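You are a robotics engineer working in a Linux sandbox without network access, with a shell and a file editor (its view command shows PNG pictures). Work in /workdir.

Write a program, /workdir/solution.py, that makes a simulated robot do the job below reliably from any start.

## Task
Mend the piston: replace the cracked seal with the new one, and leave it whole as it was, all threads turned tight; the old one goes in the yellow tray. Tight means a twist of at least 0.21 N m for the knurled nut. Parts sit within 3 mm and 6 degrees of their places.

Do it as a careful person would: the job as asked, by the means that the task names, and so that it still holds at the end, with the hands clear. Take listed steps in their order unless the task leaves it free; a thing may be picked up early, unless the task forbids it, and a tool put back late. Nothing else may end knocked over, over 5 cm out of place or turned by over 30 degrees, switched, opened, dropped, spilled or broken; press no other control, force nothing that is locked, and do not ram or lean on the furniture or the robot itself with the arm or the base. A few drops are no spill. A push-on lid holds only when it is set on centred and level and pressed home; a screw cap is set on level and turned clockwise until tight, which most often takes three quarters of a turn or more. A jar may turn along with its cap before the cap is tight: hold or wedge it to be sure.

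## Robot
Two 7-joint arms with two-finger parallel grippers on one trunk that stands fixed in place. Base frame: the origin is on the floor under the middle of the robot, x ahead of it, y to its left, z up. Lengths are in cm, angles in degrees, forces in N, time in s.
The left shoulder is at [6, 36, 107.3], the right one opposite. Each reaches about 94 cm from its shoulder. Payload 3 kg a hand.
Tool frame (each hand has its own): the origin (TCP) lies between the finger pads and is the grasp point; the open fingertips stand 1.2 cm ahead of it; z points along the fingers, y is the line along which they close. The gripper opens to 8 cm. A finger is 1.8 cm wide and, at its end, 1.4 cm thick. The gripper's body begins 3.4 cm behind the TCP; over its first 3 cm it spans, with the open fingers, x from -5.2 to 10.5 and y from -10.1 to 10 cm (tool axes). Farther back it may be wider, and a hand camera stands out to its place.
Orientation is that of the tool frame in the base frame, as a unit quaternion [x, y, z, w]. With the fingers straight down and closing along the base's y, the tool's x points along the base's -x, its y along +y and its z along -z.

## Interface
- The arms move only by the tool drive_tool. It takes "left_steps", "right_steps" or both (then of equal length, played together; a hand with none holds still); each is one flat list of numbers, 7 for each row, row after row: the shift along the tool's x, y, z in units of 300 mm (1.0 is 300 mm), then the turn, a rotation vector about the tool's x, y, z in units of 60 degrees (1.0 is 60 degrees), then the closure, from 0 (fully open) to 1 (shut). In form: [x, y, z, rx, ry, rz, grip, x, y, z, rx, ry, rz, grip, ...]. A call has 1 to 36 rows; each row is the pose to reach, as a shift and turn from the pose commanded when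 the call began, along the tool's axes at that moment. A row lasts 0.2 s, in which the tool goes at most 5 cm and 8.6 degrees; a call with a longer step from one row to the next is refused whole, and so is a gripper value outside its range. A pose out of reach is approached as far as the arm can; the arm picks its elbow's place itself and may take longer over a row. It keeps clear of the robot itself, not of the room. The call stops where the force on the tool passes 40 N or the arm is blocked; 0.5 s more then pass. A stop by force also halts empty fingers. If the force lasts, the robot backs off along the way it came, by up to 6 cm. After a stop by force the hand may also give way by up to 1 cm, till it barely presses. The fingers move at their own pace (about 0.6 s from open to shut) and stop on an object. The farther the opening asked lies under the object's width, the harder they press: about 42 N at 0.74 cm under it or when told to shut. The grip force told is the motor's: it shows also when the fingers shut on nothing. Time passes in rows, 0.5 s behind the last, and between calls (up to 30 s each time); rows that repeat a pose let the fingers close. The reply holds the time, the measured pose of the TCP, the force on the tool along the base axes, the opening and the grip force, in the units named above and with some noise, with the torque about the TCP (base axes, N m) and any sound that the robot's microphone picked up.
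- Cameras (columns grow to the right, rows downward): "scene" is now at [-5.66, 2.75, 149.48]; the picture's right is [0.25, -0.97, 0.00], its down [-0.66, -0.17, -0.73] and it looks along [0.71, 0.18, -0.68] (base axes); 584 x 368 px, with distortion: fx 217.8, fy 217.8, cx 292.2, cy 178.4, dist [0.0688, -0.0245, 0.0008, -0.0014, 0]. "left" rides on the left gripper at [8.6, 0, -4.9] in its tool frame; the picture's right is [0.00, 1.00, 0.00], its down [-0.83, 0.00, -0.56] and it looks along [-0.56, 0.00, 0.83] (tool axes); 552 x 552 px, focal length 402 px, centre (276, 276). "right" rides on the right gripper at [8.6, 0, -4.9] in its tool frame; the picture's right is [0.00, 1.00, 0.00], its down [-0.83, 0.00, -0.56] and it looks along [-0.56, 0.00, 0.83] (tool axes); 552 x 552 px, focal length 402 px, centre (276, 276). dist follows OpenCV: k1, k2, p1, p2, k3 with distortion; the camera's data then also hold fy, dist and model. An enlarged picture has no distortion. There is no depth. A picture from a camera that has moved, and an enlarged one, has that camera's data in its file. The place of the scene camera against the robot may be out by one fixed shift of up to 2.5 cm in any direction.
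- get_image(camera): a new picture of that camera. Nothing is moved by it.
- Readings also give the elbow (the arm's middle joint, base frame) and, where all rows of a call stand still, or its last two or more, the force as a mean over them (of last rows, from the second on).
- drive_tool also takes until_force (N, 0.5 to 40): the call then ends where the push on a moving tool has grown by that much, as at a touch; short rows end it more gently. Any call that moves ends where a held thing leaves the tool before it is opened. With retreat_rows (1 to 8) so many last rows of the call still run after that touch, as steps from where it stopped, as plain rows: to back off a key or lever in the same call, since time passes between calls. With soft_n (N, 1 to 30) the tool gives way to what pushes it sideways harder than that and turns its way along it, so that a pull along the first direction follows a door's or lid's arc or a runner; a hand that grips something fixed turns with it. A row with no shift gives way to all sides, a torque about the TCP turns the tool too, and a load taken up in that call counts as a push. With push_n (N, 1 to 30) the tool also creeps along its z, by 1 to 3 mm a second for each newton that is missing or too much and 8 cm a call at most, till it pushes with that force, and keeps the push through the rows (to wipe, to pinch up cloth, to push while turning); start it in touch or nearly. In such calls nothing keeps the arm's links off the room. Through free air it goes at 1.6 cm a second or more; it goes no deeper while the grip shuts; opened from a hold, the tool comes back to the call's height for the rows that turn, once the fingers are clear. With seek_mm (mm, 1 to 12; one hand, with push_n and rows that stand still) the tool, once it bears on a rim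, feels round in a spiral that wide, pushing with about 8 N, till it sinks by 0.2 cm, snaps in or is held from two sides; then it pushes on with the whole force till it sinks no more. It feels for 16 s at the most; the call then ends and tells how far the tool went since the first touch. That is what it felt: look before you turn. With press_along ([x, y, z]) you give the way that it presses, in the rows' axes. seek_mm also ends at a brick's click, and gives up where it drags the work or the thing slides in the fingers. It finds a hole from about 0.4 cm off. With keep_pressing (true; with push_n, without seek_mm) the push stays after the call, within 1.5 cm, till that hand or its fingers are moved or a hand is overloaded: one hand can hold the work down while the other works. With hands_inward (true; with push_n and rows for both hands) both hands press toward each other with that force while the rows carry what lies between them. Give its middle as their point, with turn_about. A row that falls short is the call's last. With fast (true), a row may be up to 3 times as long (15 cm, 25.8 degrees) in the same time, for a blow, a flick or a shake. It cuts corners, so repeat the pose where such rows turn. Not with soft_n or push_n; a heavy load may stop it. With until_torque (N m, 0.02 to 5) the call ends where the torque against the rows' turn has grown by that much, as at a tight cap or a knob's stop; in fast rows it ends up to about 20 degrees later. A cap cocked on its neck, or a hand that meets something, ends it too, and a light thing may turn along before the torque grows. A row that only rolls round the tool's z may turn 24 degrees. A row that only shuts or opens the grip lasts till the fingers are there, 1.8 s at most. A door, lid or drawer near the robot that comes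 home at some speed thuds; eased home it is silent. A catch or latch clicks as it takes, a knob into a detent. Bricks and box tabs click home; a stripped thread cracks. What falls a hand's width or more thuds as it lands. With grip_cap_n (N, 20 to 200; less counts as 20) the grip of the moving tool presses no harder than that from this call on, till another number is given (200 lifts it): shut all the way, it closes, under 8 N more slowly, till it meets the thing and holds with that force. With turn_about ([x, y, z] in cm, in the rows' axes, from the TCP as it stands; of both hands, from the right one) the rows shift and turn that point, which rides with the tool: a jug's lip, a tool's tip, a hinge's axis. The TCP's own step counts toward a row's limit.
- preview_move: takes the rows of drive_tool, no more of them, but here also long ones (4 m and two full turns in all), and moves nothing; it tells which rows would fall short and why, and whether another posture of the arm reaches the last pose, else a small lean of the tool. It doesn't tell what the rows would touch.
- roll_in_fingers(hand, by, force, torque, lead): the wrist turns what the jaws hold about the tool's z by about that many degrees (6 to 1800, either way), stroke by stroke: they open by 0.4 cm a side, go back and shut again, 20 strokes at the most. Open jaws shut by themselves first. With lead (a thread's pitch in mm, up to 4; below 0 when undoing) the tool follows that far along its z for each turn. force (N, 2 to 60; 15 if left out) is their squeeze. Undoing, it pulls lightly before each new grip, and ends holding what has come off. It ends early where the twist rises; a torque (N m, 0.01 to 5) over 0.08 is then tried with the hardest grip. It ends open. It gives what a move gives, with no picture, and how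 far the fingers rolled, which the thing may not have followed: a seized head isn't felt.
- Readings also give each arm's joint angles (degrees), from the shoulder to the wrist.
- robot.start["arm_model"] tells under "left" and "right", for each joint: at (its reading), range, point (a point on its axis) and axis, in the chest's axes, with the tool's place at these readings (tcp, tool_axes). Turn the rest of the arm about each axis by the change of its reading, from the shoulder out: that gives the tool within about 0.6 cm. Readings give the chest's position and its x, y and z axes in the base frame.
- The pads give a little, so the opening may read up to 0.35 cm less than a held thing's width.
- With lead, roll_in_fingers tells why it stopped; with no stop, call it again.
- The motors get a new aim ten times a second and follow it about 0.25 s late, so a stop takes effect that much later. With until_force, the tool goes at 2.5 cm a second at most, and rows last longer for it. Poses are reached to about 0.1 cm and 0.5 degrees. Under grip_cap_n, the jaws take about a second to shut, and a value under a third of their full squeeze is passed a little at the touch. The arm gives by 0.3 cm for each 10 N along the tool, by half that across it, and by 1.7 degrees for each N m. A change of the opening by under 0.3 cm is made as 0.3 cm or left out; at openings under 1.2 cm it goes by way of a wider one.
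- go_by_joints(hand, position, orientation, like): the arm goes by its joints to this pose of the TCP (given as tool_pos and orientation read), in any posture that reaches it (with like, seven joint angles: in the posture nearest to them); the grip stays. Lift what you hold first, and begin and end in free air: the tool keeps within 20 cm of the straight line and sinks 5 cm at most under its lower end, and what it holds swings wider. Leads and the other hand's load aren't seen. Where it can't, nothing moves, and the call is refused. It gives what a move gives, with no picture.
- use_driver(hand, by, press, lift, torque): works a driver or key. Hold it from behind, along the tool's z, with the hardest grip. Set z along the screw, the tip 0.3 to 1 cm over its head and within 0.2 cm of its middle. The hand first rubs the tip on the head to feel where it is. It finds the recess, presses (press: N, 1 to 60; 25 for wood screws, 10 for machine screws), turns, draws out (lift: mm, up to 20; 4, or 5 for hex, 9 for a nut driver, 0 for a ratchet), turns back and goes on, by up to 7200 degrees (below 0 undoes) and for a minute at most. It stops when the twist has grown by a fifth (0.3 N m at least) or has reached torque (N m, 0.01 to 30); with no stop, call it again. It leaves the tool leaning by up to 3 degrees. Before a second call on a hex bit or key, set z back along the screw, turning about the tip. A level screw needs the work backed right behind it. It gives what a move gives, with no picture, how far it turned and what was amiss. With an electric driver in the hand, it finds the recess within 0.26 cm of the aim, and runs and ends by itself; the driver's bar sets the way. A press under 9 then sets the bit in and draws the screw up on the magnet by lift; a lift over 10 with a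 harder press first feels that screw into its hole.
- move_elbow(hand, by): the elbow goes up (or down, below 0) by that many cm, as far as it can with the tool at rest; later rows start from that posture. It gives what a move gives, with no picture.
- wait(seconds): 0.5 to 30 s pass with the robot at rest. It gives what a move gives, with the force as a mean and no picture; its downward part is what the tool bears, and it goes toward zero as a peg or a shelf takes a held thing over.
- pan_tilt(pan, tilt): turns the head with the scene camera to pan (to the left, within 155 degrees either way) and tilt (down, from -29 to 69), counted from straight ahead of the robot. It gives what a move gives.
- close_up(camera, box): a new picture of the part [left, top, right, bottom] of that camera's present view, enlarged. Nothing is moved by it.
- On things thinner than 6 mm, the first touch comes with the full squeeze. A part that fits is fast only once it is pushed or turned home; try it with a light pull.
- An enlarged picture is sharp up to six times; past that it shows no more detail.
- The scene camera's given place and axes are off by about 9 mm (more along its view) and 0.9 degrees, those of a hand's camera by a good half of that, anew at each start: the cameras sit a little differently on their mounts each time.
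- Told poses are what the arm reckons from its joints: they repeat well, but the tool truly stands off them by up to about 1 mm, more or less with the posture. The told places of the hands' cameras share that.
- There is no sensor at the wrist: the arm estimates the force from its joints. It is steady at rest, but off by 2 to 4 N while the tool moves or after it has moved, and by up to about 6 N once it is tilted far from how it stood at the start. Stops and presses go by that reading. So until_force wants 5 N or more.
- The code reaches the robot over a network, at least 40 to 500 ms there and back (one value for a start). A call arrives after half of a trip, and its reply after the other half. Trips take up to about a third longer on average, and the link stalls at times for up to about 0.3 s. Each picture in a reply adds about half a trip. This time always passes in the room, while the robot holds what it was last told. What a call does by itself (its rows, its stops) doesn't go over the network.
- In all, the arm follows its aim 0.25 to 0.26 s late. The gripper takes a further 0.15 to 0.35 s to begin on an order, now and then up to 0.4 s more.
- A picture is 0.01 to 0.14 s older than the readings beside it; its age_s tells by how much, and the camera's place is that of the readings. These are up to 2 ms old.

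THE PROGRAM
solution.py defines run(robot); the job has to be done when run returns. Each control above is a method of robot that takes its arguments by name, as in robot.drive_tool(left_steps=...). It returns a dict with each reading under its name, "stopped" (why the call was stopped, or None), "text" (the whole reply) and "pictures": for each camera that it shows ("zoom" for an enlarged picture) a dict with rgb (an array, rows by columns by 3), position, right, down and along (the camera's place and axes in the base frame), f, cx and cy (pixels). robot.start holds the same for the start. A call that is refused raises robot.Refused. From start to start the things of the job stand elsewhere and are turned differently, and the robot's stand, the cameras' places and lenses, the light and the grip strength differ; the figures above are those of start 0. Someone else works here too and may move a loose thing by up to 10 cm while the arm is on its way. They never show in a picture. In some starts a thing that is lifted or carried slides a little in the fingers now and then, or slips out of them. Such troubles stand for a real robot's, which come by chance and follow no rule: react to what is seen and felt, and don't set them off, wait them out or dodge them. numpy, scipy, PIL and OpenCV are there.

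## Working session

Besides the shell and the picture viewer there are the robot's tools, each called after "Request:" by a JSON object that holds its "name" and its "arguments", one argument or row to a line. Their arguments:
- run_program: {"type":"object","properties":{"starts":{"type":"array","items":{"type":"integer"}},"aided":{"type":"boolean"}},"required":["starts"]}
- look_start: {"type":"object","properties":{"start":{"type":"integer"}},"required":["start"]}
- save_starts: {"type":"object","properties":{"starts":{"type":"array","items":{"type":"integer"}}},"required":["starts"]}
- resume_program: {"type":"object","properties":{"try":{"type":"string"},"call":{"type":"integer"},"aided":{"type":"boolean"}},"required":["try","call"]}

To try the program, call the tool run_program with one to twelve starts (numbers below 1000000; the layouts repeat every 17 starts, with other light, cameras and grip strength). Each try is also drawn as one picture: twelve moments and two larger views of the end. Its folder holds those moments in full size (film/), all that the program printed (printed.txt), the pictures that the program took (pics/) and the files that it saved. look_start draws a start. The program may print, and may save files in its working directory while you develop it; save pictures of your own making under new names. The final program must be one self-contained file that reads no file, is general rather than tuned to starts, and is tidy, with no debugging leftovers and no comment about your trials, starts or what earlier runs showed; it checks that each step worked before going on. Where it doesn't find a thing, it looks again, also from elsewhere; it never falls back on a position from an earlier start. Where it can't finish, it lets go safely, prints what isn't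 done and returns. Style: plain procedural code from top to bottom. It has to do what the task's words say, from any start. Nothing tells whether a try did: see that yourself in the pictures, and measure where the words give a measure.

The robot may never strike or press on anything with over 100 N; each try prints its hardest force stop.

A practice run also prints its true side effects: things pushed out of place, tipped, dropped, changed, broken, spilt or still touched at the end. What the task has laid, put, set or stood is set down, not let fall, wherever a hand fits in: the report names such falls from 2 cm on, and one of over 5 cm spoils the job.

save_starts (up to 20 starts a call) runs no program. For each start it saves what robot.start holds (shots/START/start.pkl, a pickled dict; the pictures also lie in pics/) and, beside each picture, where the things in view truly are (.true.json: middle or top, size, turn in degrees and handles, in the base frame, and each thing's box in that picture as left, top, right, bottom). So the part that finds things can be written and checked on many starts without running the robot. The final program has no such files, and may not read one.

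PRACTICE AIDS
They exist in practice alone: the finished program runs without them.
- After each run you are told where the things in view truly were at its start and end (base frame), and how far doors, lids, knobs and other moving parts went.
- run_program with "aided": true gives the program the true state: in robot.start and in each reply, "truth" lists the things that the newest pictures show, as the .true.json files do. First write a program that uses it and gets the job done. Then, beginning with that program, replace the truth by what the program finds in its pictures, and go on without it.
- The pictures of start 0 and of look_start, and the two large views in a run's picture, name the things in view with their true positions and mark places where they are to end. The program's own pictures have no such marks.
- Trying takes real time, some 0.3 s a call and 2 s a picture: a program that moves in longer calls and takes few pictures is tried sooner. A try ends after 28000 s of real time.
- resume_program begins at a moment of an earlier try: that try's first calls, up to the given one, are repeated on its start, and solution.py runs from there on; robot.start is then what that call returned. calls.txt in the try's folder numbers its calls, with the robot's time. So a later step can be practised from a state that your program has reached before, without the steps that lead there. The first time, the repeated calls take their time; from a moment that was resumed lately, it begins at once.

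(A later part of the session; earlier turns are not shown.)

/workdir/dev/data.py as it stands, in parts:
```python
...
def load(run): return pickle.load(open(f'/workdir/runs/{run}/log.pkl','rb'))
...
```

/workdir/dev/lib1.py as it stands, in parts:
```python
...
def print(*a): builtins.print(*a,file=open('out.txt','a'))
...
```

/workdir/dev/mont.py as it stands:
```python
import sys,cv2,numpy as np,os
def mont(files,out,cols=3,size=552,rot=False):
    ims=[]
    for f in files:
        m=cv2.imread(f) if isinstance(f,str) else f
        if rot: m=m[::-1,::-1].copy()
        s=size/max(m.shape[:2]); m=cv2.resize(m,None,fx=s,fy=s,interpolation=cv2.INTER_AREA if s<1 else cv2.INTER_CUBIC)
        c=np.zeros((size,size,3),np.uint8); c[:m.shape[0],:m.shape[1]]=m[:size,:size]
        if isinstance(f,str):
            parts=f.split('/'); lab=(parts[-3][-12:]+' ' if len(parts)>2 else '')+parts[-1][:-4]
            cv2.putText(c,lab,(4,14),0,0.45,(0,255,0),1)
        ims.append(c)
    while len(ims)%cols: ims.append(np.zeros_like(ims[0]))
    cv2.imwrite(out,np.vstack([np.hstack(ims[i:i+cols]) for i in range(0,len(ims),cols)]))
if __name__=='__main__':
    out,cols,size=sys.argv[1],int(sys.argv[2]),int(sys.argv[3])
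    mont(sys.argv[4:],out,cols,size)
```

```bash
cd /workdir && sed -n 740,1125p dev/main.py
```

```text
def locate_tray(job):
    for sets in searches(job, job.piston):
        tray = max((find_tray(job, view, job.piston) for views in sets for view in views[:2]),
                   key=lambda tray: tray.score)
        dbg(job, "tray", tray.floor, tray.heading, tray.score, dbg_news(job))  #DBG
        if tray.score > 0.5:
            return tray
    raise Unfinished("the yellow tray was not found")


def bare(view, spot):
    """Whether a view shows nothing but table around a spot."""
    points = spot + np.vstack([circle(radius, 0, 24) for radius in (0.8, 2, 3.2, 4.4)])
    return sample(colour_map(view, "table"), project(view, points)).mean() > 0.94


def free_spot(job, part):
    """A bare spot near the piston where the hand has room, and the tool axes to use there."""
    for sets in searches(job, job.piston):
        spots = [at_height(job.piston, job.table) - radius * along(heading_to(job.piston) + turn)
                 for radius in (10.5, 12.5, 14.5, 17) for turn in range(-100, 101, 10)]
        spots = [spot for spot in spots if any(bare(view, spot) for views in sets for view in views)]
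        spots.sort(key=lambda spot: 0.2 * level_distance(spot, job.piston)
                   - min(7.0, np.partition(level_distance(job.points, spot), 2)[2]))
        for spot in spots[:8]:
            axes, room = plan_approach(job, spot + part.grasp * UP, part.opening, job.points, [0])
            dbg(job, "spot", len(spots), spot, room, None if axes is None else swing_of(job, axes))  #DBG
            if room > 1.0:
                return spot, axes
    raise Unfinished("there is no free spot for the %s" % part.name)


# ---------------------------------------------------------------- handling parts

def pick_up(job, part):
    """Find a part on the table, take it and lift it clear. Gives whether it is held."""
    place = find_part(job, part)
    grasp = part.grasp * UP
    others = job.points[(level_distance(job.points, place) > part.width / 2 + 0.9)
                        | (job.points[:, 2] > place[2] + 2.6)]
    axes, room = plan_approach(job, place + grasp, part.opening, others)
    dbg(job, "pick", part.name, place, "room", room, None if axes is None else (round(swing_of(job, axes)), round(np.degrees(np.arccos(min(1, -axes[2, 2]))))))  #DBG
    if room > -0.6:
        job.opening = part.opening
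        hover(job, place, axes)
        found = measure(job, part, place, 1.5)
        if found and lower(job, found.base + grasp + 3.5 * UP, axes) < 0.3:
            found = measure(job, part, found.base, 1.0)
            if found:
                tcp = found.base + grasp + abs(0.9 * axes[2, 0]) * UP - FINGERTIP * (1 + axes[2, 2]) * UP
                settle(job, tcp + 2.0 * UP, axes)
                if lower(job, tcp, axes) < 0.4:
                    set_jaws(job, part.squeeze)
                    job.grasp = job.axes.T @ (found.base - job.tcp)
                    job.points = others
                    dbg(job, "gripped", part.name, job.tcp, job.reply[job.hand + "_gripper_width"], job.reply[job.hand + "_finger_force"], dbg_news(job))  #DBG
                    if holds(job, part):
                        rise(job)
                        if holds(job, part):
                            job.held = part
                            return True
                    set_jaws(job, part.opening)
    rise(job)
    job.views = []
    return False


def let_go(job, opening):
    set_jaws(job, opening)
    job.held = None
    rise(job)


def set_down(job, part, place, axes, opening):
    """Lower the held part until it stands on the surface at place. Gives whether it got there."""
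    left = lower(job, place + part.grasp * UP, axes, beyond=0.5)
    dbg(job, "set down", part.name, job.tcp, left, dbg_news(job))  #DBG
    if left > 1.0:
        rise(job)
        return False
    let_go(job, opening)
    return True


def set_aside(job, part):
    """Put the held part on a free spot of the table."""
    for _ in range(4):
        spot, axes = free_spot(job, part)
        hover(job, spot, axes)
        if not holds(job, part):
            let_go(job, part.opening)
            job.views = []
            return
        if bare(picture(job), spot) and set_down(job, part, spot, axes, part.opening):
            job.left_at[part.name] = spot
            job.points = np.vstack([job.points, spot + circle(part.width / 2, 1.2, 16)])
            return
        job.views = []
    raise Unfinished("the %s could not be set down" % part.name)


def on_piston(job, part):
    """Where a part is seen on the piston, seated or not; None if it is not there."""
    hover(job, job.piston, tool_axes(job.heading + np.clip(swing_of(job, job.axes), -60, 60)))
    found = measure(job, part, job.piston + (part.seat + 0.5) * UP, 1.2)
    return found if found and level_distance(found.base, job.piston) < 1.3 else None


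def seated(job, part, found, tolerance=0.15):
    return (found is not None and level_distance(found.base, job.piston) < 0.2 and found.degrees < 4
            and abs(found.base[2] - job.piston[2] - part.seat) < tolerance)


def grip_on_piston(job, part, base, depth=0.0):
    """Take hold of a part on the piston, depth lower than usual. Gives whether it is held."""
    tcp, axes = base + (part.grasp - depth) * UP, job.axes
    job.opening = part.opening
    settle(job, at_height(tcp, job.piston[2] + PISTON_TOP + 1.5), axes)
    if lower(job, tcp, axes) < 0.3:
        set_jaws(job, part.squeeze)
        job.grasp = job.axes.T @ (base - job.tcp)
        if holds(job, part):
            job.held = part
            return True
    let_go(job, part.opening)
    return False


def draw_off(job, part):
    """Lift the held part straight off the stud. Gives whether it is still held."""
    for _ in range(4):
        if not move(job, job.piston + HOVER * UP, step=0.5, until_force=20):
            break
    dbg(job, "drawn off", part.name, job.tcp, job.reply[job.hand + "_gripper_width"], job.reply[job.hand + "_finger_force"], dbg_news(job))  #DBG
    if job.tcp[2] > job.piston[2] + HOVER - 0.5 and holds(job, part):
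        return True
    let_go(job, part.opening)
    job.views = []
    return False


def unscrew_nut(job, base):
    """Turn the nut until a light pull lifts it. The hand ends holding it."""
    start, height = tool_axes(job.heading - SWING), base[2] + NUT.grasp
    job.opening = NUT.opening
    hover(job, job.piston, start)
    for stroke in range(30):
        settle(job, at_height(job.piston, height), start)
        set_jaws(job, NUT.squeeze)
        if not holds(job, NUT):
            break
        roll(job, -2 * SWING)
        height = min(height + PITCH * 2 * SWING / 360, job.piston[2] + STUD_TOP + NUT.grasp - 0.5)
        dbg(job, "unscrew", stroke, job.tcp, job.reply[job.hand + "_elbow"], job.reply[job.hand + "_joint angles"][6], dbg_news(job))  #DBG
        if (height > job.piston[2] + NUT.seat + NUT.grasp + 0.5
                and not move(job, job.tcp + 0.5 * UP, step=0.25, until_force=7)):
            job.held = NUT
            return True
        set_jaws(job, NUT.opening)
        roll(job, 2 * SWING)
    let_go(job, NUT.opening)
    return False


def take_off(job, part):
    """Take the nut or the disc off the piston and set it aside."""
    for _ in range(4):
        found = on_piston(job, part)
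        if found is None:
            return
        base = at_height(job.piston, found.base[2])
        if part is NUT:
            gripped = unscrew_nut(job, base)
        else:
            hover(job, job.piston, free_spot(job, part)[1])
            gripped = grip_on_piston(job, part, base)
        if gripped and draw_off(job, part):
            set_aside(job, part)
    raise Unfinished("the %s would not come off" % part.name)


def lay_in_tray(job):
    """Carry the held old seal to the tray and set it down there."""
    opening = OLD_SEAL.width + 0.6
    tray = locate_tray(job)
    for look in range(5):
        rim = lattice((7.5, 7.5, 0), (0.3, 0.3, 1)).reshape(-1, 3) + tray.floor
        rim = rim[np.abs(over_tray(tray, rim) + 0.15) < 0.15] + (TRAY_RIM - TRAY_FLOOR) * UP
        others = job.points[(over_tray(tray, job.points) > 1) | (job.points[:, 2] > job.table + 3.2)]
        axes, room = plan_approach(job, tray.floor + OLD_SEAL.grasp * UP, opening - 2,
                                   np.vstack([others, rim]))
        dbg(job, "tray plan", tray.floor, tray.heading, "room", room, None if axes is None else (round(swing_of(job, axes)), round(np.degrees(np.arccos(min(1, -axes[2, 2]))))))  #DBG
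        if axes is None:
            raise Unfinished("the tray is out of reach")
        hover(job, tray.floor, axes)
        if not holds(job, OLD_SEAL):
            break
        seen = find_tray(job, picture(job), tray.floor)
        dbg(job, "tray seen", seen.floor, seen.heading, seen.score, dbg_news(job))  #DBG
        shift = level_distance(seen.floor, tray.floor)
        if seen.score < 0.6 or shift > 3:
            job.views = []
            tray = locate_tray(job)
        elif look < 3 and (shift > 1 or abs((seen.heading - tray.heading + 90) % 180 - 90) > 20):
            tray = seen
        elif set_down(job, OLD_SEAL, seen.floor, axes, opening):
            return seen.floor
    if holds(job, OLD_SEAL):
        raise Unfinished("the old seal could not be set down in the tray")
    let_go(job, OLD_SEAL.opening)
    return None


def lies_in_tray(job, place):
    """Whether the hand, from where it is, sees the old seal lying within the tray near place."""
    view = picture(job)
    tray = find_tray(job, view, place)
    base, score = search_level([view], OLD_SEAL.rings, tray.floor, 4)
    dbg(job, "in tray", tray.floor, tray.score, base, score, over_tray(tray, base), dbg_news(job))  #DBG
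    return tray.score > 0.5 and score > 0.2 and over_tray(tray, base) < -2.0


def discard_old_seal(job):
    for _ in range(5):
        found = on_piston(job, OLD_SEAL)
        if found:
            held = grip_on_piston(job, OLD_SEAL, found.base, depth=0.6) and draw_off(job, OLD_SEAL)
        else:
            held = pick_up(job, OLD_SEAL)
        if held:
            place = lay_in_tray(job)
            if place is not None and lies_in_tray(job, place):
                return
            job.views = []
    raise Unfinished("the old seal did not get into the tray")


def centre_held(job, part, height):
    """Level the held part and bring its base onto the piston's axis at a height over its base."""
    found = measure(job, part, job.tcp + job.axes @ job.grasp, 0.8)
    if found is None:
        return None
    job.grasp = job.axes.T @ (found.base - job.tcp)
    axes = found.lean.T @ job.axes if 1.0 < found.degrees < 20 else job.axes
    settle(job, job.piston + height * UP - axes @ job.grasp, axes)
    return axes


def slide_on(job, part):
    """Bring the held part down the stud as far as it goes without turning. Gives whether it did."""
    hover(job, job.piston, job.axes)
    if not holds(job, part):
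        return False
    if part.soft:
        # The seal is squeezed oval until it is around the stud, so it is measured there.
        entry, goal, axes = SPIGOT_TOP, part.seat, job.axes
        settle(job, at_height(job.piston - axes @ job.grasp, job.tcp[2]), axes)
        if lower(job, job.piston + (entry + 1.0) * UP - axes @ job.grasp, axes) > 0.4:
            return False
    else:
        entry, goal = STUD_TOP, STUD_TOP - 0.6 if part is NUT else part.seat
    axes = centre_held(job, part, entry + 0.5)
    if axes is None:
        return False
    tcp = job.piston + goal * UP - axes @ job.grasp
    left = lower(job, tcp, axes, beyond=0.3)
    dbg(job, "slid", part.name, job.tcp, left, dbg_news(job))  #DBG
    if left > 0.3:
        drive(job, [(np.zeros(3), np.zeros(3))] * 3, push_n=10, seek_mm=4,
              press_along=(-UP @ job.axes).tolist())
        dbg(job, "sought", part.name, job.tcp, job.tcp[2] - tcp[2], dbg_news(job))  #DBG
        left = lower(job, at_height(job.tcp, tcp[2]), axes, beyond=0.3)
        dbg(job, "slid", part.name, job.tcp, left, dbg_news(job))  #DBG
    return left < 0.3 and holds(job, part)


def screw_down_nut(job):
    """Run the nut down its thread with a grip so light that it slips once the nut is home."""
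    start = tool_axes(job.heading + SWING)
    base, home = job.tcp + job.axes @ job.grasp, 0
    set_jaws(job, NUT.width - 0.3)
    if job.axes[2, 2] < -0.998:
        roll(job, swing_of(job, job.axes) + SWING + 1, until_torque=0.25)
    for stroke in range(30):
        set_jaws(job, NUT.opening)
        job.held = None
        if job.axes[2, 2] < -0.998:
            roll(job, swing_of(job, job.axes) - SWING - 1)
        settle(job, at_height(job.piston, base[2] + NUT.grasp), start)
        found = measure(job, NUT, base, 0.5)
        if found is None or level_distance(found.base, job.piston) > 0.4:
            return False
        base = found.base
        home += seated(job, NUT, found, tolerance=0.08)
        if home == 2:
            return True
        set_jaws(job, NUT.width - 0.3)
        stopped = roll(job, 2 * SWING, until_torque=0.25)
        dbg(job, "screw", stroke, base[2] - job.piston[2] - NUT.seat, swing_of(job, job.axes), job.reply[job.hand + "_finger_force"], dbg_news(job))  #DBG
    return False


def tighten_nut(job):
    """Twist the nut with the full grip until it has twice in a row resisted at once."""
    firm = 0
    for _ in range(10):
        set_jaws(job, NUT.opening)
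        settle(job, job.piston + (NUT.seat + NUT.grasp) * UP, tool_axes(job.heading + 20))
        set_jaws(job, NUT.squeeze)
        before = swing_of(job, job.axes)
        job.loud = 1  #DBG
        stopped = roll(job, 60, step=2, until_torque=0.35)
        job.loud = 0  #DBG
        turned = before - swing_of(job, job.axes)
        dbg(job, "tighten", turned, stopped, dbg_news(job))  #DBG
        firm = firm + 1 if stopped and "torque" in stopped and turned < 20 else 0
        if firm == 2:
            break
    let_go(job, NUT.opening)
    return firm == 2


def put_on(job, part):
    """Fetch a part and seat it on the piston; the nut is also turned tight."""
    found = None
    for _ in range(6):
        if found:
            held = grip_on_piston(job, part, found.base) and draw_off(job, part)
        else:
            held = pick_up(job, part)
        if not held:
            continue
        if slide_on(job, part):
            if part is NUT and screw_down_nut(job) and not tighten_nut(job):
                raise Unfinished("the nut is on, but was not felt to be tight")
            let_go(job, part.opening)
        elif holds(job, part):
            rise(job)
            set_aside(job, part)
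        else:
            let_go(job, part.opening)
            job.views = []
        found = on_piston(job, part)
        if seated(job, part, found):
            return
    raise Unfinished("the %s could not be seated" % part.name)


def withdraw(job):
    """Set down whatever is still held and take the hand away from the work."""
    if job.piston is None:
        return
    if job.held:
        try:
            rise(job)
            set_aside(job, job.held)
        except Unfinished:
            lower(job, at_height(job.tcp, job.table + FINGERTIP), job.axes)
    let_go(job, max(job.opening, 5.6))
    travel(job, job.tcp + 14 * UP - 12 * along(job.heading), tool_axes(job.heading))


def run(robot):
    job = SimpleNamespace(robot=robot, reply=robot.start, opening=8.0, heading=0.0, piston=None,
                          mount=np.zeros(6), held=None, views=[], left_at={})
    steps = [("find the piston", sight_piston), ("measure the piston", calibrate),
             ("map the table", lambda job: survey(job, job.piston)),
             ("take off the nut", lambda job: take_off(job, NUT)),
             ("take off the crown disc", lambda job: take_off(job, DISC)),
             ("lay the old seal in the tray", discard_old_seal),
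             ("fit the new seal", lambda job: put_on(job, NEW_SEAL)),
             ("refit the crown disc", lambda job: put_on(job, DISC)),
             ("refit and tighten the nut", lambda job: put_on(job, NUT))]
    try:
        while steps:
            dbg(job, "==", steps[0][0])  #DBG
            steps[0][1](job)
            steps.pop(0)
        print("Done: the piston has its new seal and is tight; the old seal is in the tray.")
    except (Unfinished, robot.Refused) as trouble:
        print("Stopped: %s. Not done: %s." % (trouble, "; ".join(name for name, _ in steps)))
    try:
        withdraw(job)
    except (Unfinished, robot.Refused) as trouble:
        print("The hand could not be taken clear: %s." % trouble)
    dbg(job, "END", dbg_news(job))  #DBG
```

```bash
cd /workdir && for s in 3 6 13; do echo "=== $s"; grep -v '    @' runs/011_start$s/out.txt | cut -c1-230 | tail -32; done; ls runs/011_start6 | head -50
```

```text
=== 3
  32.1   cal 9 [ 69.7  -21.86  82.7 ] 0.732
  32.1 mount [ 69.98 -21.55  81.59] [ 0.28 -0.34  1.11] [-0.05 -0.21 -0.61] 0.591 
  38.0 touch [ 69.97 -21.55  86.42] 0.035
  38.0 mount [ 69.98 -21.55  81.62] [ 0.28 -0.32  1.08] [-0.05 -0.21 -0.61] 0.586 
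  39.1 == map the table
  50.6 survey [ 69.98 -21.55  81.62] 1722 257 
  50.6 == take off the nut
  54.6   fit 10 nut [ 70.05 -21.59  83.54] off [ 0.07 -0.04 -0.58] lean 0.178 q 0.677 
  63.7 unscrew 0 [ 69.95 -21.38  85.18] [32.51, -42.31, 125.32] -76.3 
  73.1 unscrew 1 [ 69.96 -21.4   85.17] [32.6, -42.41, 125.2] -76.3 
  82.3 unscrew 2 [ 69.91 -21.32  85.24] [32.61, -42.5, 125.21] -76.5 
  93.3 unscrew 3 [ 69.98 -21.47  85.4 ] [32.39, -42.1, 125.49] -76.3 
 104.1 unscrew 4 [ 70.   -21.45  85.46] [32.41, -42.39, 125.42] -76.5 
 114.5 unscrew 5 [ 69.97 -21.42  85.44] [32.5, -42.4, 125.29] -76.9 
 124.5 unscrew 6 [ 69.97 -21.41  85.56] [32.4, -42.21, 125.49] -76.9 
 133.1 unscrew 7 [ 69.98 -21.43  85.65] [32.29, -42.2, 125.59] -77.0 
 144.2 unscrew 8 [ 69.95 -21.37  85.72] [32.41, -42.4, 125.51] -77.0 
 156.0 unscrew 9 [ 69.97 -21.41  85.8 ] [32.31, -42.41, 125.6] -76.8 
 166.5 unscrew 10 [ 69.99 -21.45  85.86] [32.29, -41.99, 125.71] -77.8 
 169.6 drawn off nut [ 70.01 -21.7   88.31] 2.82 42.0 
 169.6 spot 24 [ 71.28 -11.13  74.02] 1.867 -91.706
 187.3 set down nut [ 71.36 -11.15  75.51] -0.058 
 195.2   fit 11 nut [ 70.91 -20.95  82.65] off [ 0.93  0.6  -1.47] lean 1.265 q 0.212 
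 195.2 == take off the crown disc
 196.7   fit 12 crown disc [ 69.95 -21.5   82.69] off [-0.03  0.05 -0.43] lean 0.114 q 0.731 
 196.7 spot 24 [ 58.86 -15.85  74.02] 1.974 -1.695
 210.0 drawn off crown disc [ 70.   -21.58  88.16] 3.96 41.4 
 210.0 spot 24 [ 58.86 -15.85  74.02] 1.974 -1.695
 223.3 survey [ 69.98 -21.55  81.62] 1674 249 
 223.3 spot 21 [ 58.86 -15.85  74.02] 1.974 -1.695
 229.5 spot 21 [ 58.86 -15.85  74.02] 1.974 -1.695
 241.4 END 
=== 6
  49.6   fit 10 nut [75.38 23.74 83.45] off [ 0.07  0.   -0.56] lean 0.27 q 0.662 
  59.2 unscrew 0 [75.28 23.66 85.08] [31.9, 25.81, 124.29] 90.0 
  67.1 unscrew 1 [75.3  23.66 85.19] [31.91, 25.9, 124.39] 90.1 
  77.0 unscrew 2 [75.28 23.68 85.25] [31.91, 25.59, 124.3] 89.9 
  85.6 unscrew 3 [75.27 23.68 85.32] [31.91, 25.8, 124.42] 89.9 
  93.9 unscrew 4 [75.27 23.6  85.33] [31.9, 25.8, 124.4] 90.3 
 102.3 unscrew 5 [75.28 23.64 85.44] [31.88, 25.89, 124.5] 90.1 
 110.2 unscrew 6 [75.27 23.62 85.45] [31.81, 25.91, 124.6] 90.6 
 120.1 unscrew 7 [75.29 23.65 85.56] [31.81, 25.91, 124.61] 90.5 
 130.1 unscrew 8 [75.28 23.55 85.6 ] [31.91, 26.1, 124.5] 90.5 
 141.3 unscrew 9 [75.27 23.67 85.69] [31.8, 26.09, 124.59] 90.3 
 150.8 unscrew 10 [75.31 23.61 85.76] [31.9, 26.13, 124.6] 90.9 
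 153.7 drawn off nut [75.35 23.86 88.22] 2.81 35.5 
 153.7 spot 36 [64.77 30.45 73.9 ] 1.409 14.174
 169.2 survey [75.31 23.73 81.5 ] 2098 574 
 169.2 spot 36 [66.46 29.38 73.9 ] 0.015 -66.684
 169.2 spot 36 [64.77 30.45 73.9 ] 1.353 14.174
 183.5 survey [75.31 23.73 81.5 ] 2380 594 
 183.5 spot 36 [64.77 30.45 73.9 ] 1.427 14.174
 197.5 survey [75.31 23.73 81.5 ] 2298 604 
 197.5 spot 37 [64.77 30.45 73.9 ] 1.374 14.174
 212.2 survey [75.31 23.73 81.5 ] 1482 490 
 212.2 spot 36 [66.46 29.38 73.9 ] 0.218 -56.684
 212.2 spot 36 [65.61 27.75 73.9 ] 0.967 -28.307
 212.2 spot 36 [64.77 30.45 73.9 ] 1.427 14.174
 227.2 survey [75.31 23.73 81.5 ] 2266 649 
 227.2 spot 36 [64.77 30.45 73.9 ] 1.321 14.174
 241.7 survey [75.31 23.73 81.5 ] 1454 600 
 241.7 spot 37 [63.77 28.52 73.9 ] 1.828 12.189
 256.5 survey [75.31 23.73 81.5 ] 2087 541 
 256.5 spot 36 [64.77 30.45 73.9 ] 1.374 14.174
 275.2 END 
=== 13
  40.8 == map the table
  53.0 survey [75.31 23.67 81.64] 2288 492 
  53.0 == take off the nut
  56.9   fit 10 nut [75.38 23.66 83.54] off [ 0.07 -0.01 -0.59] lean 0.346 q 0.701 
  67.0 unscrew 0 [75.32 23.67 85.23] [31.99, 26.3, 124.51] 90.4 
  75.5 unscrew 1 [75.28 23.66 85.18] [32.11, 26.49, 124.5] 91.7 
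  85.9 unscrew 2 [75.31 23.74 85.3 ] [32.0, 26.5, 124.6] 90.9 
  96.4 unscrew 3 [75.29 23.63 85.41] [32.0, 26.59, 124.7] 90.4 
 105.4 unscrew 4 [75.3  23.66 85.47] [32.01, 26.39, 124.7] 90.8 
 113.8 unscrew 5 [75.3  23.68 85.57] [31.93, 26.31, 124.6] 91.1 
 124.9 unscrew 6 [75.32 23.7  85.51] [32.01, 26.62, 124.7] 90.7 
 135.2 unscrew 7 [75.31 23.63 85.6 ] [31.91, 26.49, 124.71] 91.2 
 145.7 unscrew 8 [75.32 23.66 85.71] [31.88, 26.49, 124.8] 90.9 
 156.5 unscrew 9 [75.3  23.73 85.8 ] [31.89, 26.8, 124.91] 91.2 
 169.0 unscrew 10 [75.34 23.69 85.76] [31.99, 26.89, 124.89] 91.8 
 172.0 drawn off nut [75.33 23.67 88.3 ] 2.83 43.1 
 172.0 spot 40 [67.57 30.77 74.04] 1.931 -24.987
 192.1 survey [75.31 23.67 81.64] 2256 495 {'knu': ([59.3, 16.9, 106.4], -114.0, 14)}
 192.1 spot 40 [67.57 30.77 74.04] 2.317 -24.987
 214.4 survey [75.31 23.67 81.64] 2296 522 
 214.4 spot 40 [67.57 30.77 74.04] 2.246 -14.987
 232.1 survey [75.31 23.67 81.64] 2201 507 
 232.1 spot 40 [67.57 30.77 74.04] 2.317 -24.987
 254.6 survey [75.31 23.67 81.64] 2100 467 {'knu': ([59.3, 16.9, 106.5], -114.0, 14)}
 254.6 spot 41 [67.57 30.77 74.04] 2.181 -14.987
 271.7 survey [75.31 23.67 81.64] 2269 546 
 271.7 spot 41 [67.57 30.77 74.04] 2.077 -24.987
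 292.9 survey [75.31 23.67 81.64] 2202 490 
 292.9 spot 40 [67.57 30.77 74.04] 2.181 -14.987
 310.6 survey [75.31 23.67 81.64] 2226 479 {'knu': ([59.3, 17.0, 106.4], -115.0, 14)}
 310.6 spot 40 [67.57 30.77 74.04] 2.012 -14.987
 331.0 END 
calls.txt
film
film.png
fit001.jpg
fit002.jpg
fit003.jpg
fit004.jpg
fit005.jpg
fit006.jpg
fit007.jpg
fit008.jpg
fit009.jpg
fit010.jpg
out.txt
pics
printed.txt
solution.py
survey1.pkl
survey2.pkl
survey3.pkl
survey4.pkl
survey5.pkl
survey6.pkl
survey7.pkl
survey8.pkl
```

```bash
cd /workdir && ls runs/011_start6/pics | grep png | tr '\n' ' '; echo; ls runs/011_start3/pics | grep png | tr '\n' ' '; echo; grep -n -A12 '210.0 drawn off' runs/011_start3/out.txt | cut -c1-330 | head -10; tail -12 runs/011_start3/out.txt | cut -c1-400
```

```text
000_left.png 000_right.png 000_scene.png 001_scene.png 002_zoom.png 003_zoom.png 004_zoom.png 008_left.png 009_zoom.png 011_zoom.png 013_zoom.png 016_zoom.png 018_zoom.png 021_zoom.png 023_zoom.png 026_zoom.png 028_zoom.png 030_zoom.png 040_left.png 042_left.png 044_left.png 047_left.png 049_left.png 051_left.png 054_zoom.png 140_left.png 143_left.png 145_left.png 147_left.png 150_left.png 152_left.png 154_left.png 156_left.png 160_left.png 162_left.png 164_left.png 166_left.png 168_left.png 170_left.png 173_left.png 176_left.png 178_left.png 180_left.png 182_left.png 184_left.png 187_left.png 189_left.png 192_left.png 194_left.png 196_left.png 199_left.png 201_left.png 203_left.png 205_left.png 208_left.png 211_left.png 213_left.png 215_left.png 217_left.png 219_left.png 221_left.png 225_left.png 227_left.png 229_left.png 231_left.png 233_left.png 235_left.png 237_left.png 241_left.png 243_left.png 245_left.png 247_left.png 249_left.png 251_left.png 254_left.png 
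000_left.png 000_right.png 000_scene.png 001_scene.png 002_zoom.png 006_right.png 007_zoom.png 009_zoom.png 011_zoom.png 014_zoom.png 016_zoom.png 019_zoom.png 021_zoom.png 024_zoom.png 026_zoom.png 029_zoom.png 038_right.png 041_right.png 043_right.png 045_right.png 048_right.png 050_right.png 053_zoom.png 146_right.png 156_zoom.png 158_zoom.png 169_right.png 172_right.png 174_right.png 176_right.png 178_right.png 180_right.png 183_right.png 
154: 210.0 drawn off crown disc [ 70.   -21.58  88.16] 3.96 41.4 
155- 210.0 spot 24 [ 58.86 -15.85  74.02] 1.974 -1.695
156- 211.9     @ [ 58.89 -15.83  88.32] F [0.9, 0.9, -0.3] Tz 0.03 w 3.96 41.0 ["right joints allow a turn about the tool's z of: [110.0, -260.0]"] {'bra': ([58.9, -15.9, 87.4], -91.0, 1)}
157- 213.4     @ [ 55.07 -14.66  93.93] F [0.4, -0.1, -2.4] Tz 0.02 w 3.96 41.0 ["right joints allow a turn about the tool's z of: [100.0, -260.0]"] {'bra': ([55.1, -14.7, 93.0], -91.0, 1)}
158- 214.8     @ [ 49.87 -15.36 104.05] F [0.6, 1.7, -1.4] Tz 0.09 w 3.96 41.7 ["right joints allow a turn about the tool's z of: [140.0, -230.0]"] {'bra': ([50.1, -15.3, 103.2], -95.0, 14)}
159- 216.4     @ [ 49.34 -10.41 104.02] F [0.7, 2.1, -1.8] Tz 0.14 w 3.96 41.3 ["right joints allow a turn about the tool's z of: [130.0, -240.0]"] {'bra': ([49.6, -10.4, 103.1], -95.0, 14)}
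160- 217.9     @ [ 53.89 -14.91 107.1 ] F [-0.9, 1.4, -1.8] Tz 0.12 w 3.96 41.5 ["right joints allow a turn about the tool's z of: [140.0, -230.0]"] {'bra': ([54.1, -14.9, 106.2], -95.0, 14)}
161- 220.3     @ [ 49.87 -15.38 103.96] F [0.5, 1.3, -1.5] Tz 0.15 w 3.96 41.5 ["right joints allow a turn about the tool's z of: [90.0, -290.0]"] {'bra': ([50.0, -15.5, 103.1], -143.0, 14)}
162- 221.8     @ [ 53.25 -11.57 104.08] F [-0.4, 1.0, -2.3] Tz 0.04 w 3.96 41.2 ["right joints allow a turn about the tool's z of: [90.0, -290.0]"] {'bra': ([53.4, -11.7, 103.2], -143.0, 14)}
163- 223.3     @ [ 52.93 -17.98 106.96] F [0.5, 0.6, -2.9] Tz 0.04 w 3.96 42.4 ["right joints allow a turn about the tool's z of: [100.0, -280.0]"] {'bra': ([53.1, -18.1, 106.1], -143.0, 14)}
 223.3 spot 21 [ 58.86 -15.85  74.02] 1.974 -1.695
 227.6     @ [ 70.02 -21.6   88.14] F [-0.1, 0.9, -2.3] Tz 0.09 w 3.96 41.5 ["right joints allow a turn about the tool's z of: [90.0, -300.0]"] {'bra': ([70.2, -21.8, 87.2], -143.0, 14)}
 229.5     @ [ 69.94 -21.56  88.29] F [0.0, 1.5, -0.6] Tz 0.09 w 3.96 41.4 ["right joints allow a turn about the tool's z of: [120.0, -270.0]", 'the right forearm leant on something, up to 13 N', 'stops so far: 1', 'stopped in row 7 (right hand): the arm was blocked (forearm on something outside); the commanded pose is now the measured one'] {'bra': ([70.0, -21.6, 87.3], -114.0, 6)}
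 229.5 spot 21 [ 58.86 -15.85  74.02] 1.974 -1.695
 231.6     @ [ 69.95 -21.29  88.6 ] F [-0.2, 0.4, -0.9] Tz 0.0 w 3.96 41.5 ["right joints allow a turn about the tool's z of: [130.0, -260.0]", 'the right forearm leant on something, up to 43 N', 'hardest press of base, trunk or arm so far: 41 N', 'stops so far: 2', 'stopped in row 3 (right hand): the arm was blocked; the commanded pose is now the measured one'] {'bra': ([70.0, -21.3, 87.7], -109.
 233.6     @ [ 69.99 -21.33  86.33] F [1.3, 0.5, 0.4] Tz 0.12 w 3.89 38.1 ["right joints allow a turn about the tool's z of: [130.0, -260.0]", 'hardest press of base, trunk or arm so far: 41 N', 'stops so far: 2', "stopped in row 7 (right hand): the force on the tool changed by as much as was asked; the commanded pose now lies on the row's line, as far along as the tool got"] {'bra': ([70.0, -21.4
 235.7     @ [ 69.96 -21.39  84.01] F [0.9, -1.7, -1.4] Tz 0.1 w 3.89 38.0 ["right joints allow a turn about the tool's z of: [130.0, -270.0]", 'hardest press of base, trunk or arm so far: 41 N', 'stops so far: 2', "stopped in row 7 (right hand): the force on the tool changed by as much as was asked; the commanded pose now lies on the row's line, as far along as the tool got"] {'bra': ([70.0, -21.
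 236.9     @ [ 69.97 -21.39  84.01] F [0.7, -1.9, 0.1] Tz 0.12 w 3.89 37.7 ["right joints allow a turn about the tool's z of: [130.0, -270.0]", 'hardest press of base, trunk or arm so far: 41 N', 'stops so far: 2', "stopped in row 3 (right hand): the force on the tool changed by as much as was asked; the commanded pose now lies on the row's line, as far along as the tool got"] 
 238.1     @ [ 69.89 -21.26  83.99] F [0.8, 1.0, -0.7] Tz 0.12 w 5.59 0.0 ["right joints allow a turn about the tool's z of: [130.0, -270.0]", 'hardest press of base, trunk or arm so far: 41 N', 'stops so far: 2'] 
 239.5     @ [ 69.89 -21.28  88.24] F [0.8, 0.7, -1.2] Tz -0.03 w 5.59 0.0 ["right joints allow a turn about the tool's z of: [130.0, -260.0]", 'hardest press of base, trunk or arm so far: 41 N', 'stops so far: 2'] 
 241.4     @ [ 58.31 -23.93 102.24] F [-0.3, 0.6, -0.2] Tz 0.01 w 5.59 0.0 ["right joints allow a turn about the tool's z of: [110.0, -250.0]", 'hardest press of base, trunk or arm so far: 41 N', 'stops so far: 2'] 
 241.4 END 
```

```bash
cd /workdir && python dev/mont.py /tmp/m.png 3 520 runs/011_start6/pics/140_left.png runs/011_start6/pics/156_left.png runs/011_start3/pics/146_right.png runs/011_start3/pics/169_right.png $(ls runs/011_start13/pics/*_left.png | sed -n '9p;16p')
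```

```text
(no output)
```

View /tmp/m.png

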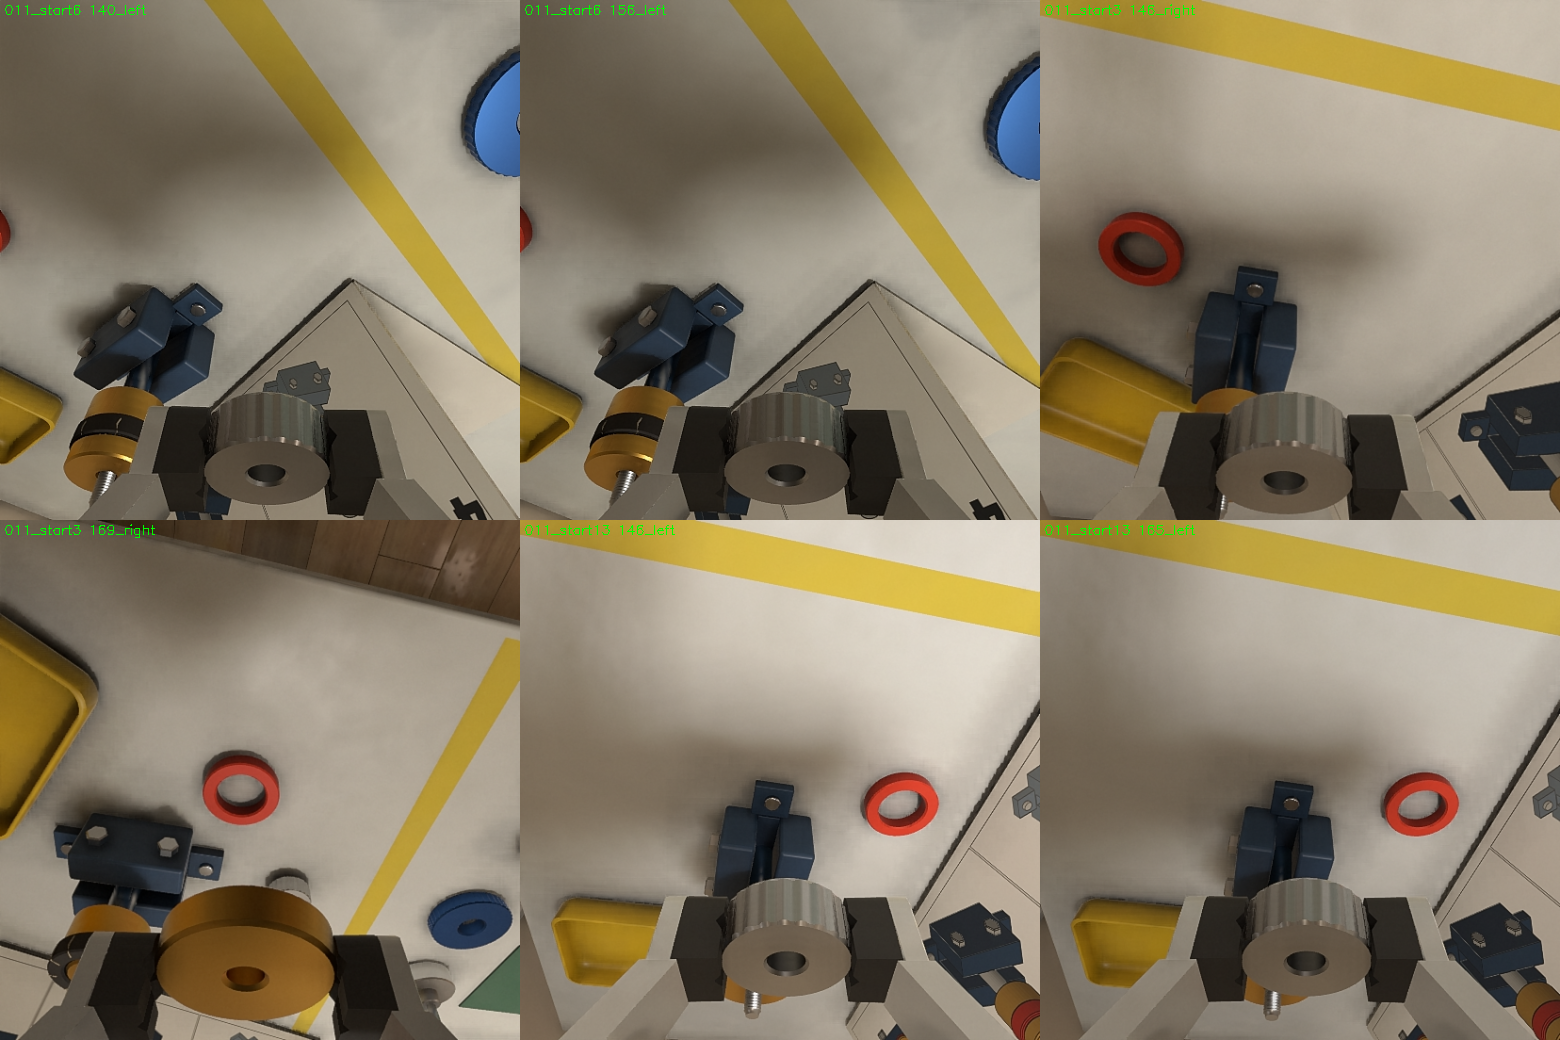

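View /workdir/runs/011_start3/film.png

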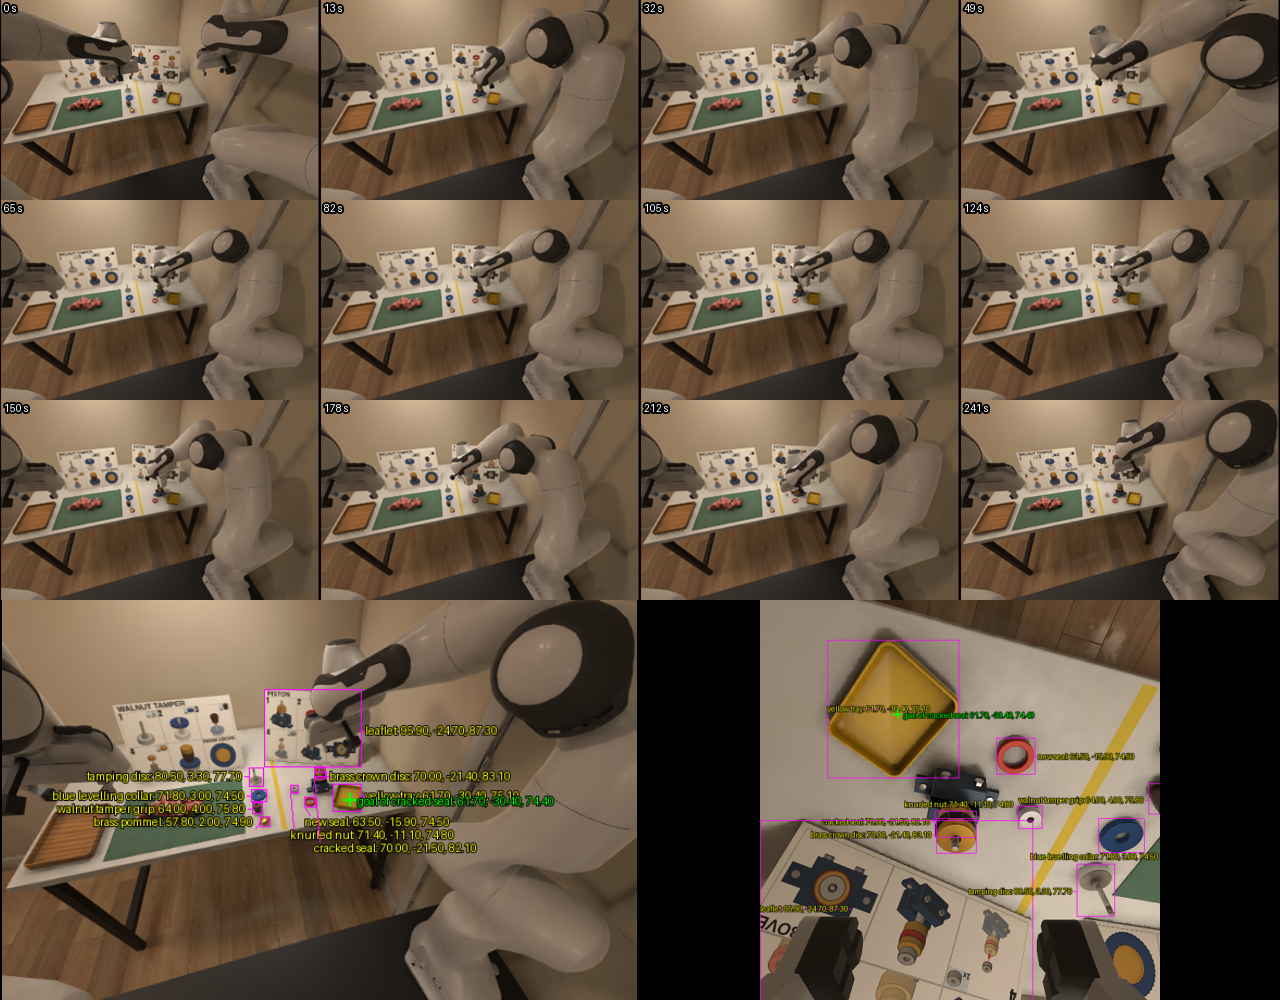

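```bash
cd /workdir && sed -n '160,190p' runs/011_start3/calls.txt | cut -c1-220; cat runs/011_start3/pics/183_right.json | head -c 900; echo; python - <<'E'
import pickle
s=pickle.load(open('shots/3/start.pkl','rb'))
print(s['arm_model']['right'])
print(s['right_elbow'], s['right_joint angles'], s['right_tool_pos'])
E
```

```text
160 239.5 s drive_tool
161 241.4 s drive_tool
{"position": [45.75, -11.81, 109.71], "right": [0.6559, 0.7548, -0.0005], "down": [0.5067, -0.4397, 0.7416], "along": [0.5595, -0.4867, -0.6709], "f": 402.1, "cx": 276.0, "cy": 276.0, "age_s": 0.039}
{'at': [-4.8, -41.64, -1.77, 147.96, -1.23, 73.68, -5.8], 'range': [[-164.0, 164.0], [-99.0, 99.0], [-164.0, 164.0], [6.0, 174.0], [-164.0, 164.0], [-33.0, 179.0], [-209.0, 119.0]], 'point': [[6.0, -36.0, 0.0], [6.0, -36.0, 0.0], [-14.92, -34.24, 23.61], [-8.81, -35.01, 29.09], [30.15, -39.13, 26.21], [30.15, -39.13, 26.21], [38.9, -40.02, 15.51]], 'axis': [[0.0, 0.0, 1.0], [0.0837, 0.9965, 0.0], [-0.6622, 0.0556, 0.7473], [0.1067, 0.9941, 0.0205], [0.9548, -0.0967, -0.2811], [0.1007, 0.9949, -0.0001], [-0.0001, -0.0001, -1.0]], 'slides': [False, False, False, False, False, False, False], 'tcp': [38.9, -40.02, 5.51], 'tool_axes': [[-1.0, -0.0004, 0.0001], [-0.0004, 1.0, -0.0001], [-0.0001, -0.0001, -1.0]]}
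[-8.8, -35.01, 136.41] [-4.8, -41.6, -1.8, 148.0, -1.2, 73.7, -5.8] [38.9, -40.02, 112.81]
```

```bash
cd /workdir && grep -v '    @' runs/011_start0/out.txt | cut -c1-200 | awk '$1>150 && $1<470' | head -70
```

```text
 157.5 unscrew 9 [68.27 30.71 85.94] [28.31, 29.89, 130.4] 92.2 
 169.3 unscrew 10 [68.27 30.71 86.04] [28.2, 29.89, 130.52] 92.5 
 172.2 drawn off nut [68.25 30.76 88.38] 2.92 38.3 
 172.2 spot 36 [60.97 38.28 74.12] 0.563 -3.938
 172.2 spot 36 [59.77 36.89 74.12] 1.388 -5.362
 190.9 survey [68.29 30.75 81.72] 2404 546 
 190.9 spot 36 [58.84 35.32 74.12] 2.078 -27.051
 207.8 set down nut [58.86 35.36 75.69] 0.019 
 213.2   fit 11 nut [69.62 29.61 83.69] off [ 1.33 -1.15 -0.53] lean 2.161 q 0.19 
 213.2 == take off the crown disc
 214.6   fit 12 crown disc [68.21 30.75 82.8 ] off [-0.09  0.   -0.42] lean 0.154 q 0.653 
 214.6 spot 36 [56.9  25.62 74.12] 2.483 2.163
 226.9 drawn off crown disc [68.27 30.82 88.28] 3.96 42.0 
 226.9 spot 36 [56.9  25.62 74.12] 2.483 2.163
 241.6 survey [68.29 30.75 81.72] 2149 463 
 241.6 spot 35 [56.9  25.62 74.12] 2.483 2.163
 258.6 survey [68.29 30.75 81.72] 1952 448 
 258.6 spot 35 [58.72 26.44 74.12] 2.219 23.413
 272.3 set down crown disc [58.71 26.41 76.01] 0.489 
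 277.5   fit 13 crown disc [67.82 30.47 82.46] off [-0.47 -0.29 -0.76] lean 0.442 q 0.268 
 277.5 == lay the old seal in the tray
 278.9   fit 14 old seal [68.3  30.71 81.77] off [ 0.   -0.04 -0.45] lean 0.391 q 0.51 
 292.9 drawn off old seal [68.34 30.77 88.31] 3.44 4.4 
 292.9 tray [77.29 15.5  74.52] 54 0.743 
 292.9 tray plan [77.29 15.5  74.52] 54 room 2.414 (-12, 0)
 297.6 tray seen [77.29 15.5  74.52] 54 0.839 
 306.9 set down old seal [77.32 15.48 75.74] -0.131 
 310.9 in tray [77.29 15.25 74.52] 0.745 [77.54 15.5  74.52] 0.559 -4.695 
 310.9 == fit the new seal
 310.9 find new seal [64.54 20.25 74.12] 0.773 
 310.9 pick new seal [64.54 20.25 74.12] room 2.029 (49, 0)
 319.0   fit 15 new seal [64.65 20.05 74.39] off [ 0.11 -0.2   0.27] lean 0.232 q 0.551 
 325.5   fit 16 new seal [64.69 20.06 74.15] off [ 0.04  0.01 -0.24] lean 0.316 q 0.589 
 333.9 gripped new seal [64.73 20.07 75.54] 3.6 3.6 
 344.9   fit 17 new seal [68.31 30.66 83.64] off [ 0.03 -0.09 -0.05] lean 0.227 q 0.59 
 349.8 slid new seal [68.29 30.82 83.12] -0.044 
 353.7   fit 18 new seal [68.29 30.75 81.78] off [-0.   -0.01 -0.44] lean 0.202 q 0.505 
 353.7 == refit the crown disc
 353.7 pick crown disc [58.72 26.44 74.12] room 2.219 (23, 0)
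 357.6   fit 19 crown disc [58.53 26.33 74.42] off [-0.19 -0.11  0.3 ] lean 0.084 q 0.666 
 364.1   fit 20 crown disc [58.55 26.31 74.18] off [ 0.02 -0.02 -0.24] lean 0.152 q 0.701 
 372.4 gripped crown disc [58.56 26.32 75.55] 3.89 41.3 
 376.4   fit 21 crown disc [68.33 30.76 86.87] off [ 0.03 -0.02 -0.1 ] lean 0.132 q 0.649 
 384.4 slid crown disc [68.28 30.77 84.13] -0.062 
 387.9   fit 22 crown disc [68.27 30.74 82.8 ] off [-0.02 -0.02 -0.42] lean 0.246 q 0.678 
 387.9 == refit and tighten the nut
 387.9 pick nut [58.84 35.32 74.12] room 2.055 (-27, 0)
 392.6   fit 23 nut [58.99 35.29 74.17] off [ 0.15 -0.03  0.05] lean 1.294 q 0.471 
 399.2   fit 24 nut [59.   35.26 74.03] off [ 0.01 -0.03 -0.14] lean 0.646 q 0.605 
 407.6 gripped nut [58.99 35.24 75.54] 2.92 39.3 
 411.6   fit 25 nut [68.25 30.74 86.77] off [-0.07  0.02 -0.  ] lean 0.298 q 0.665 {'knu': ([68.2, 30.8, 87.6], -154.0, 0)}
 418.6 slid nut [68.35 30.69 85.93] -0.106 
 428.6   fit 26 nut [68.31 30.8  84.32] off [ 0.02  0.07 -0.1 ] lean 0.372 q 0.599 
 434.0 screw 0 0.598 -99.956 17.0 
 439.6   fit 27 nut [68.3  30.83 84.22] off [-0.01  0.03 -0.1 ] lean 0.369 q 0.597 
 443.7 screw 1 0.496 -100.528 20.9 
 450.6   fit 28 nut [68.32 30.83 84.18] off [ 0.02  0.   -0.03] lean 0.39 q 0.575 
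 454.7 screw 2 0.462 -100.117 19.3 
 461.6   fit 29 nut [68.31 30.82 84.12] off [-0.01 -0.01 -0.06] lean 0.461 q 0.572 
 465.6 screw 3 0.399 -100.438 20.9 
```

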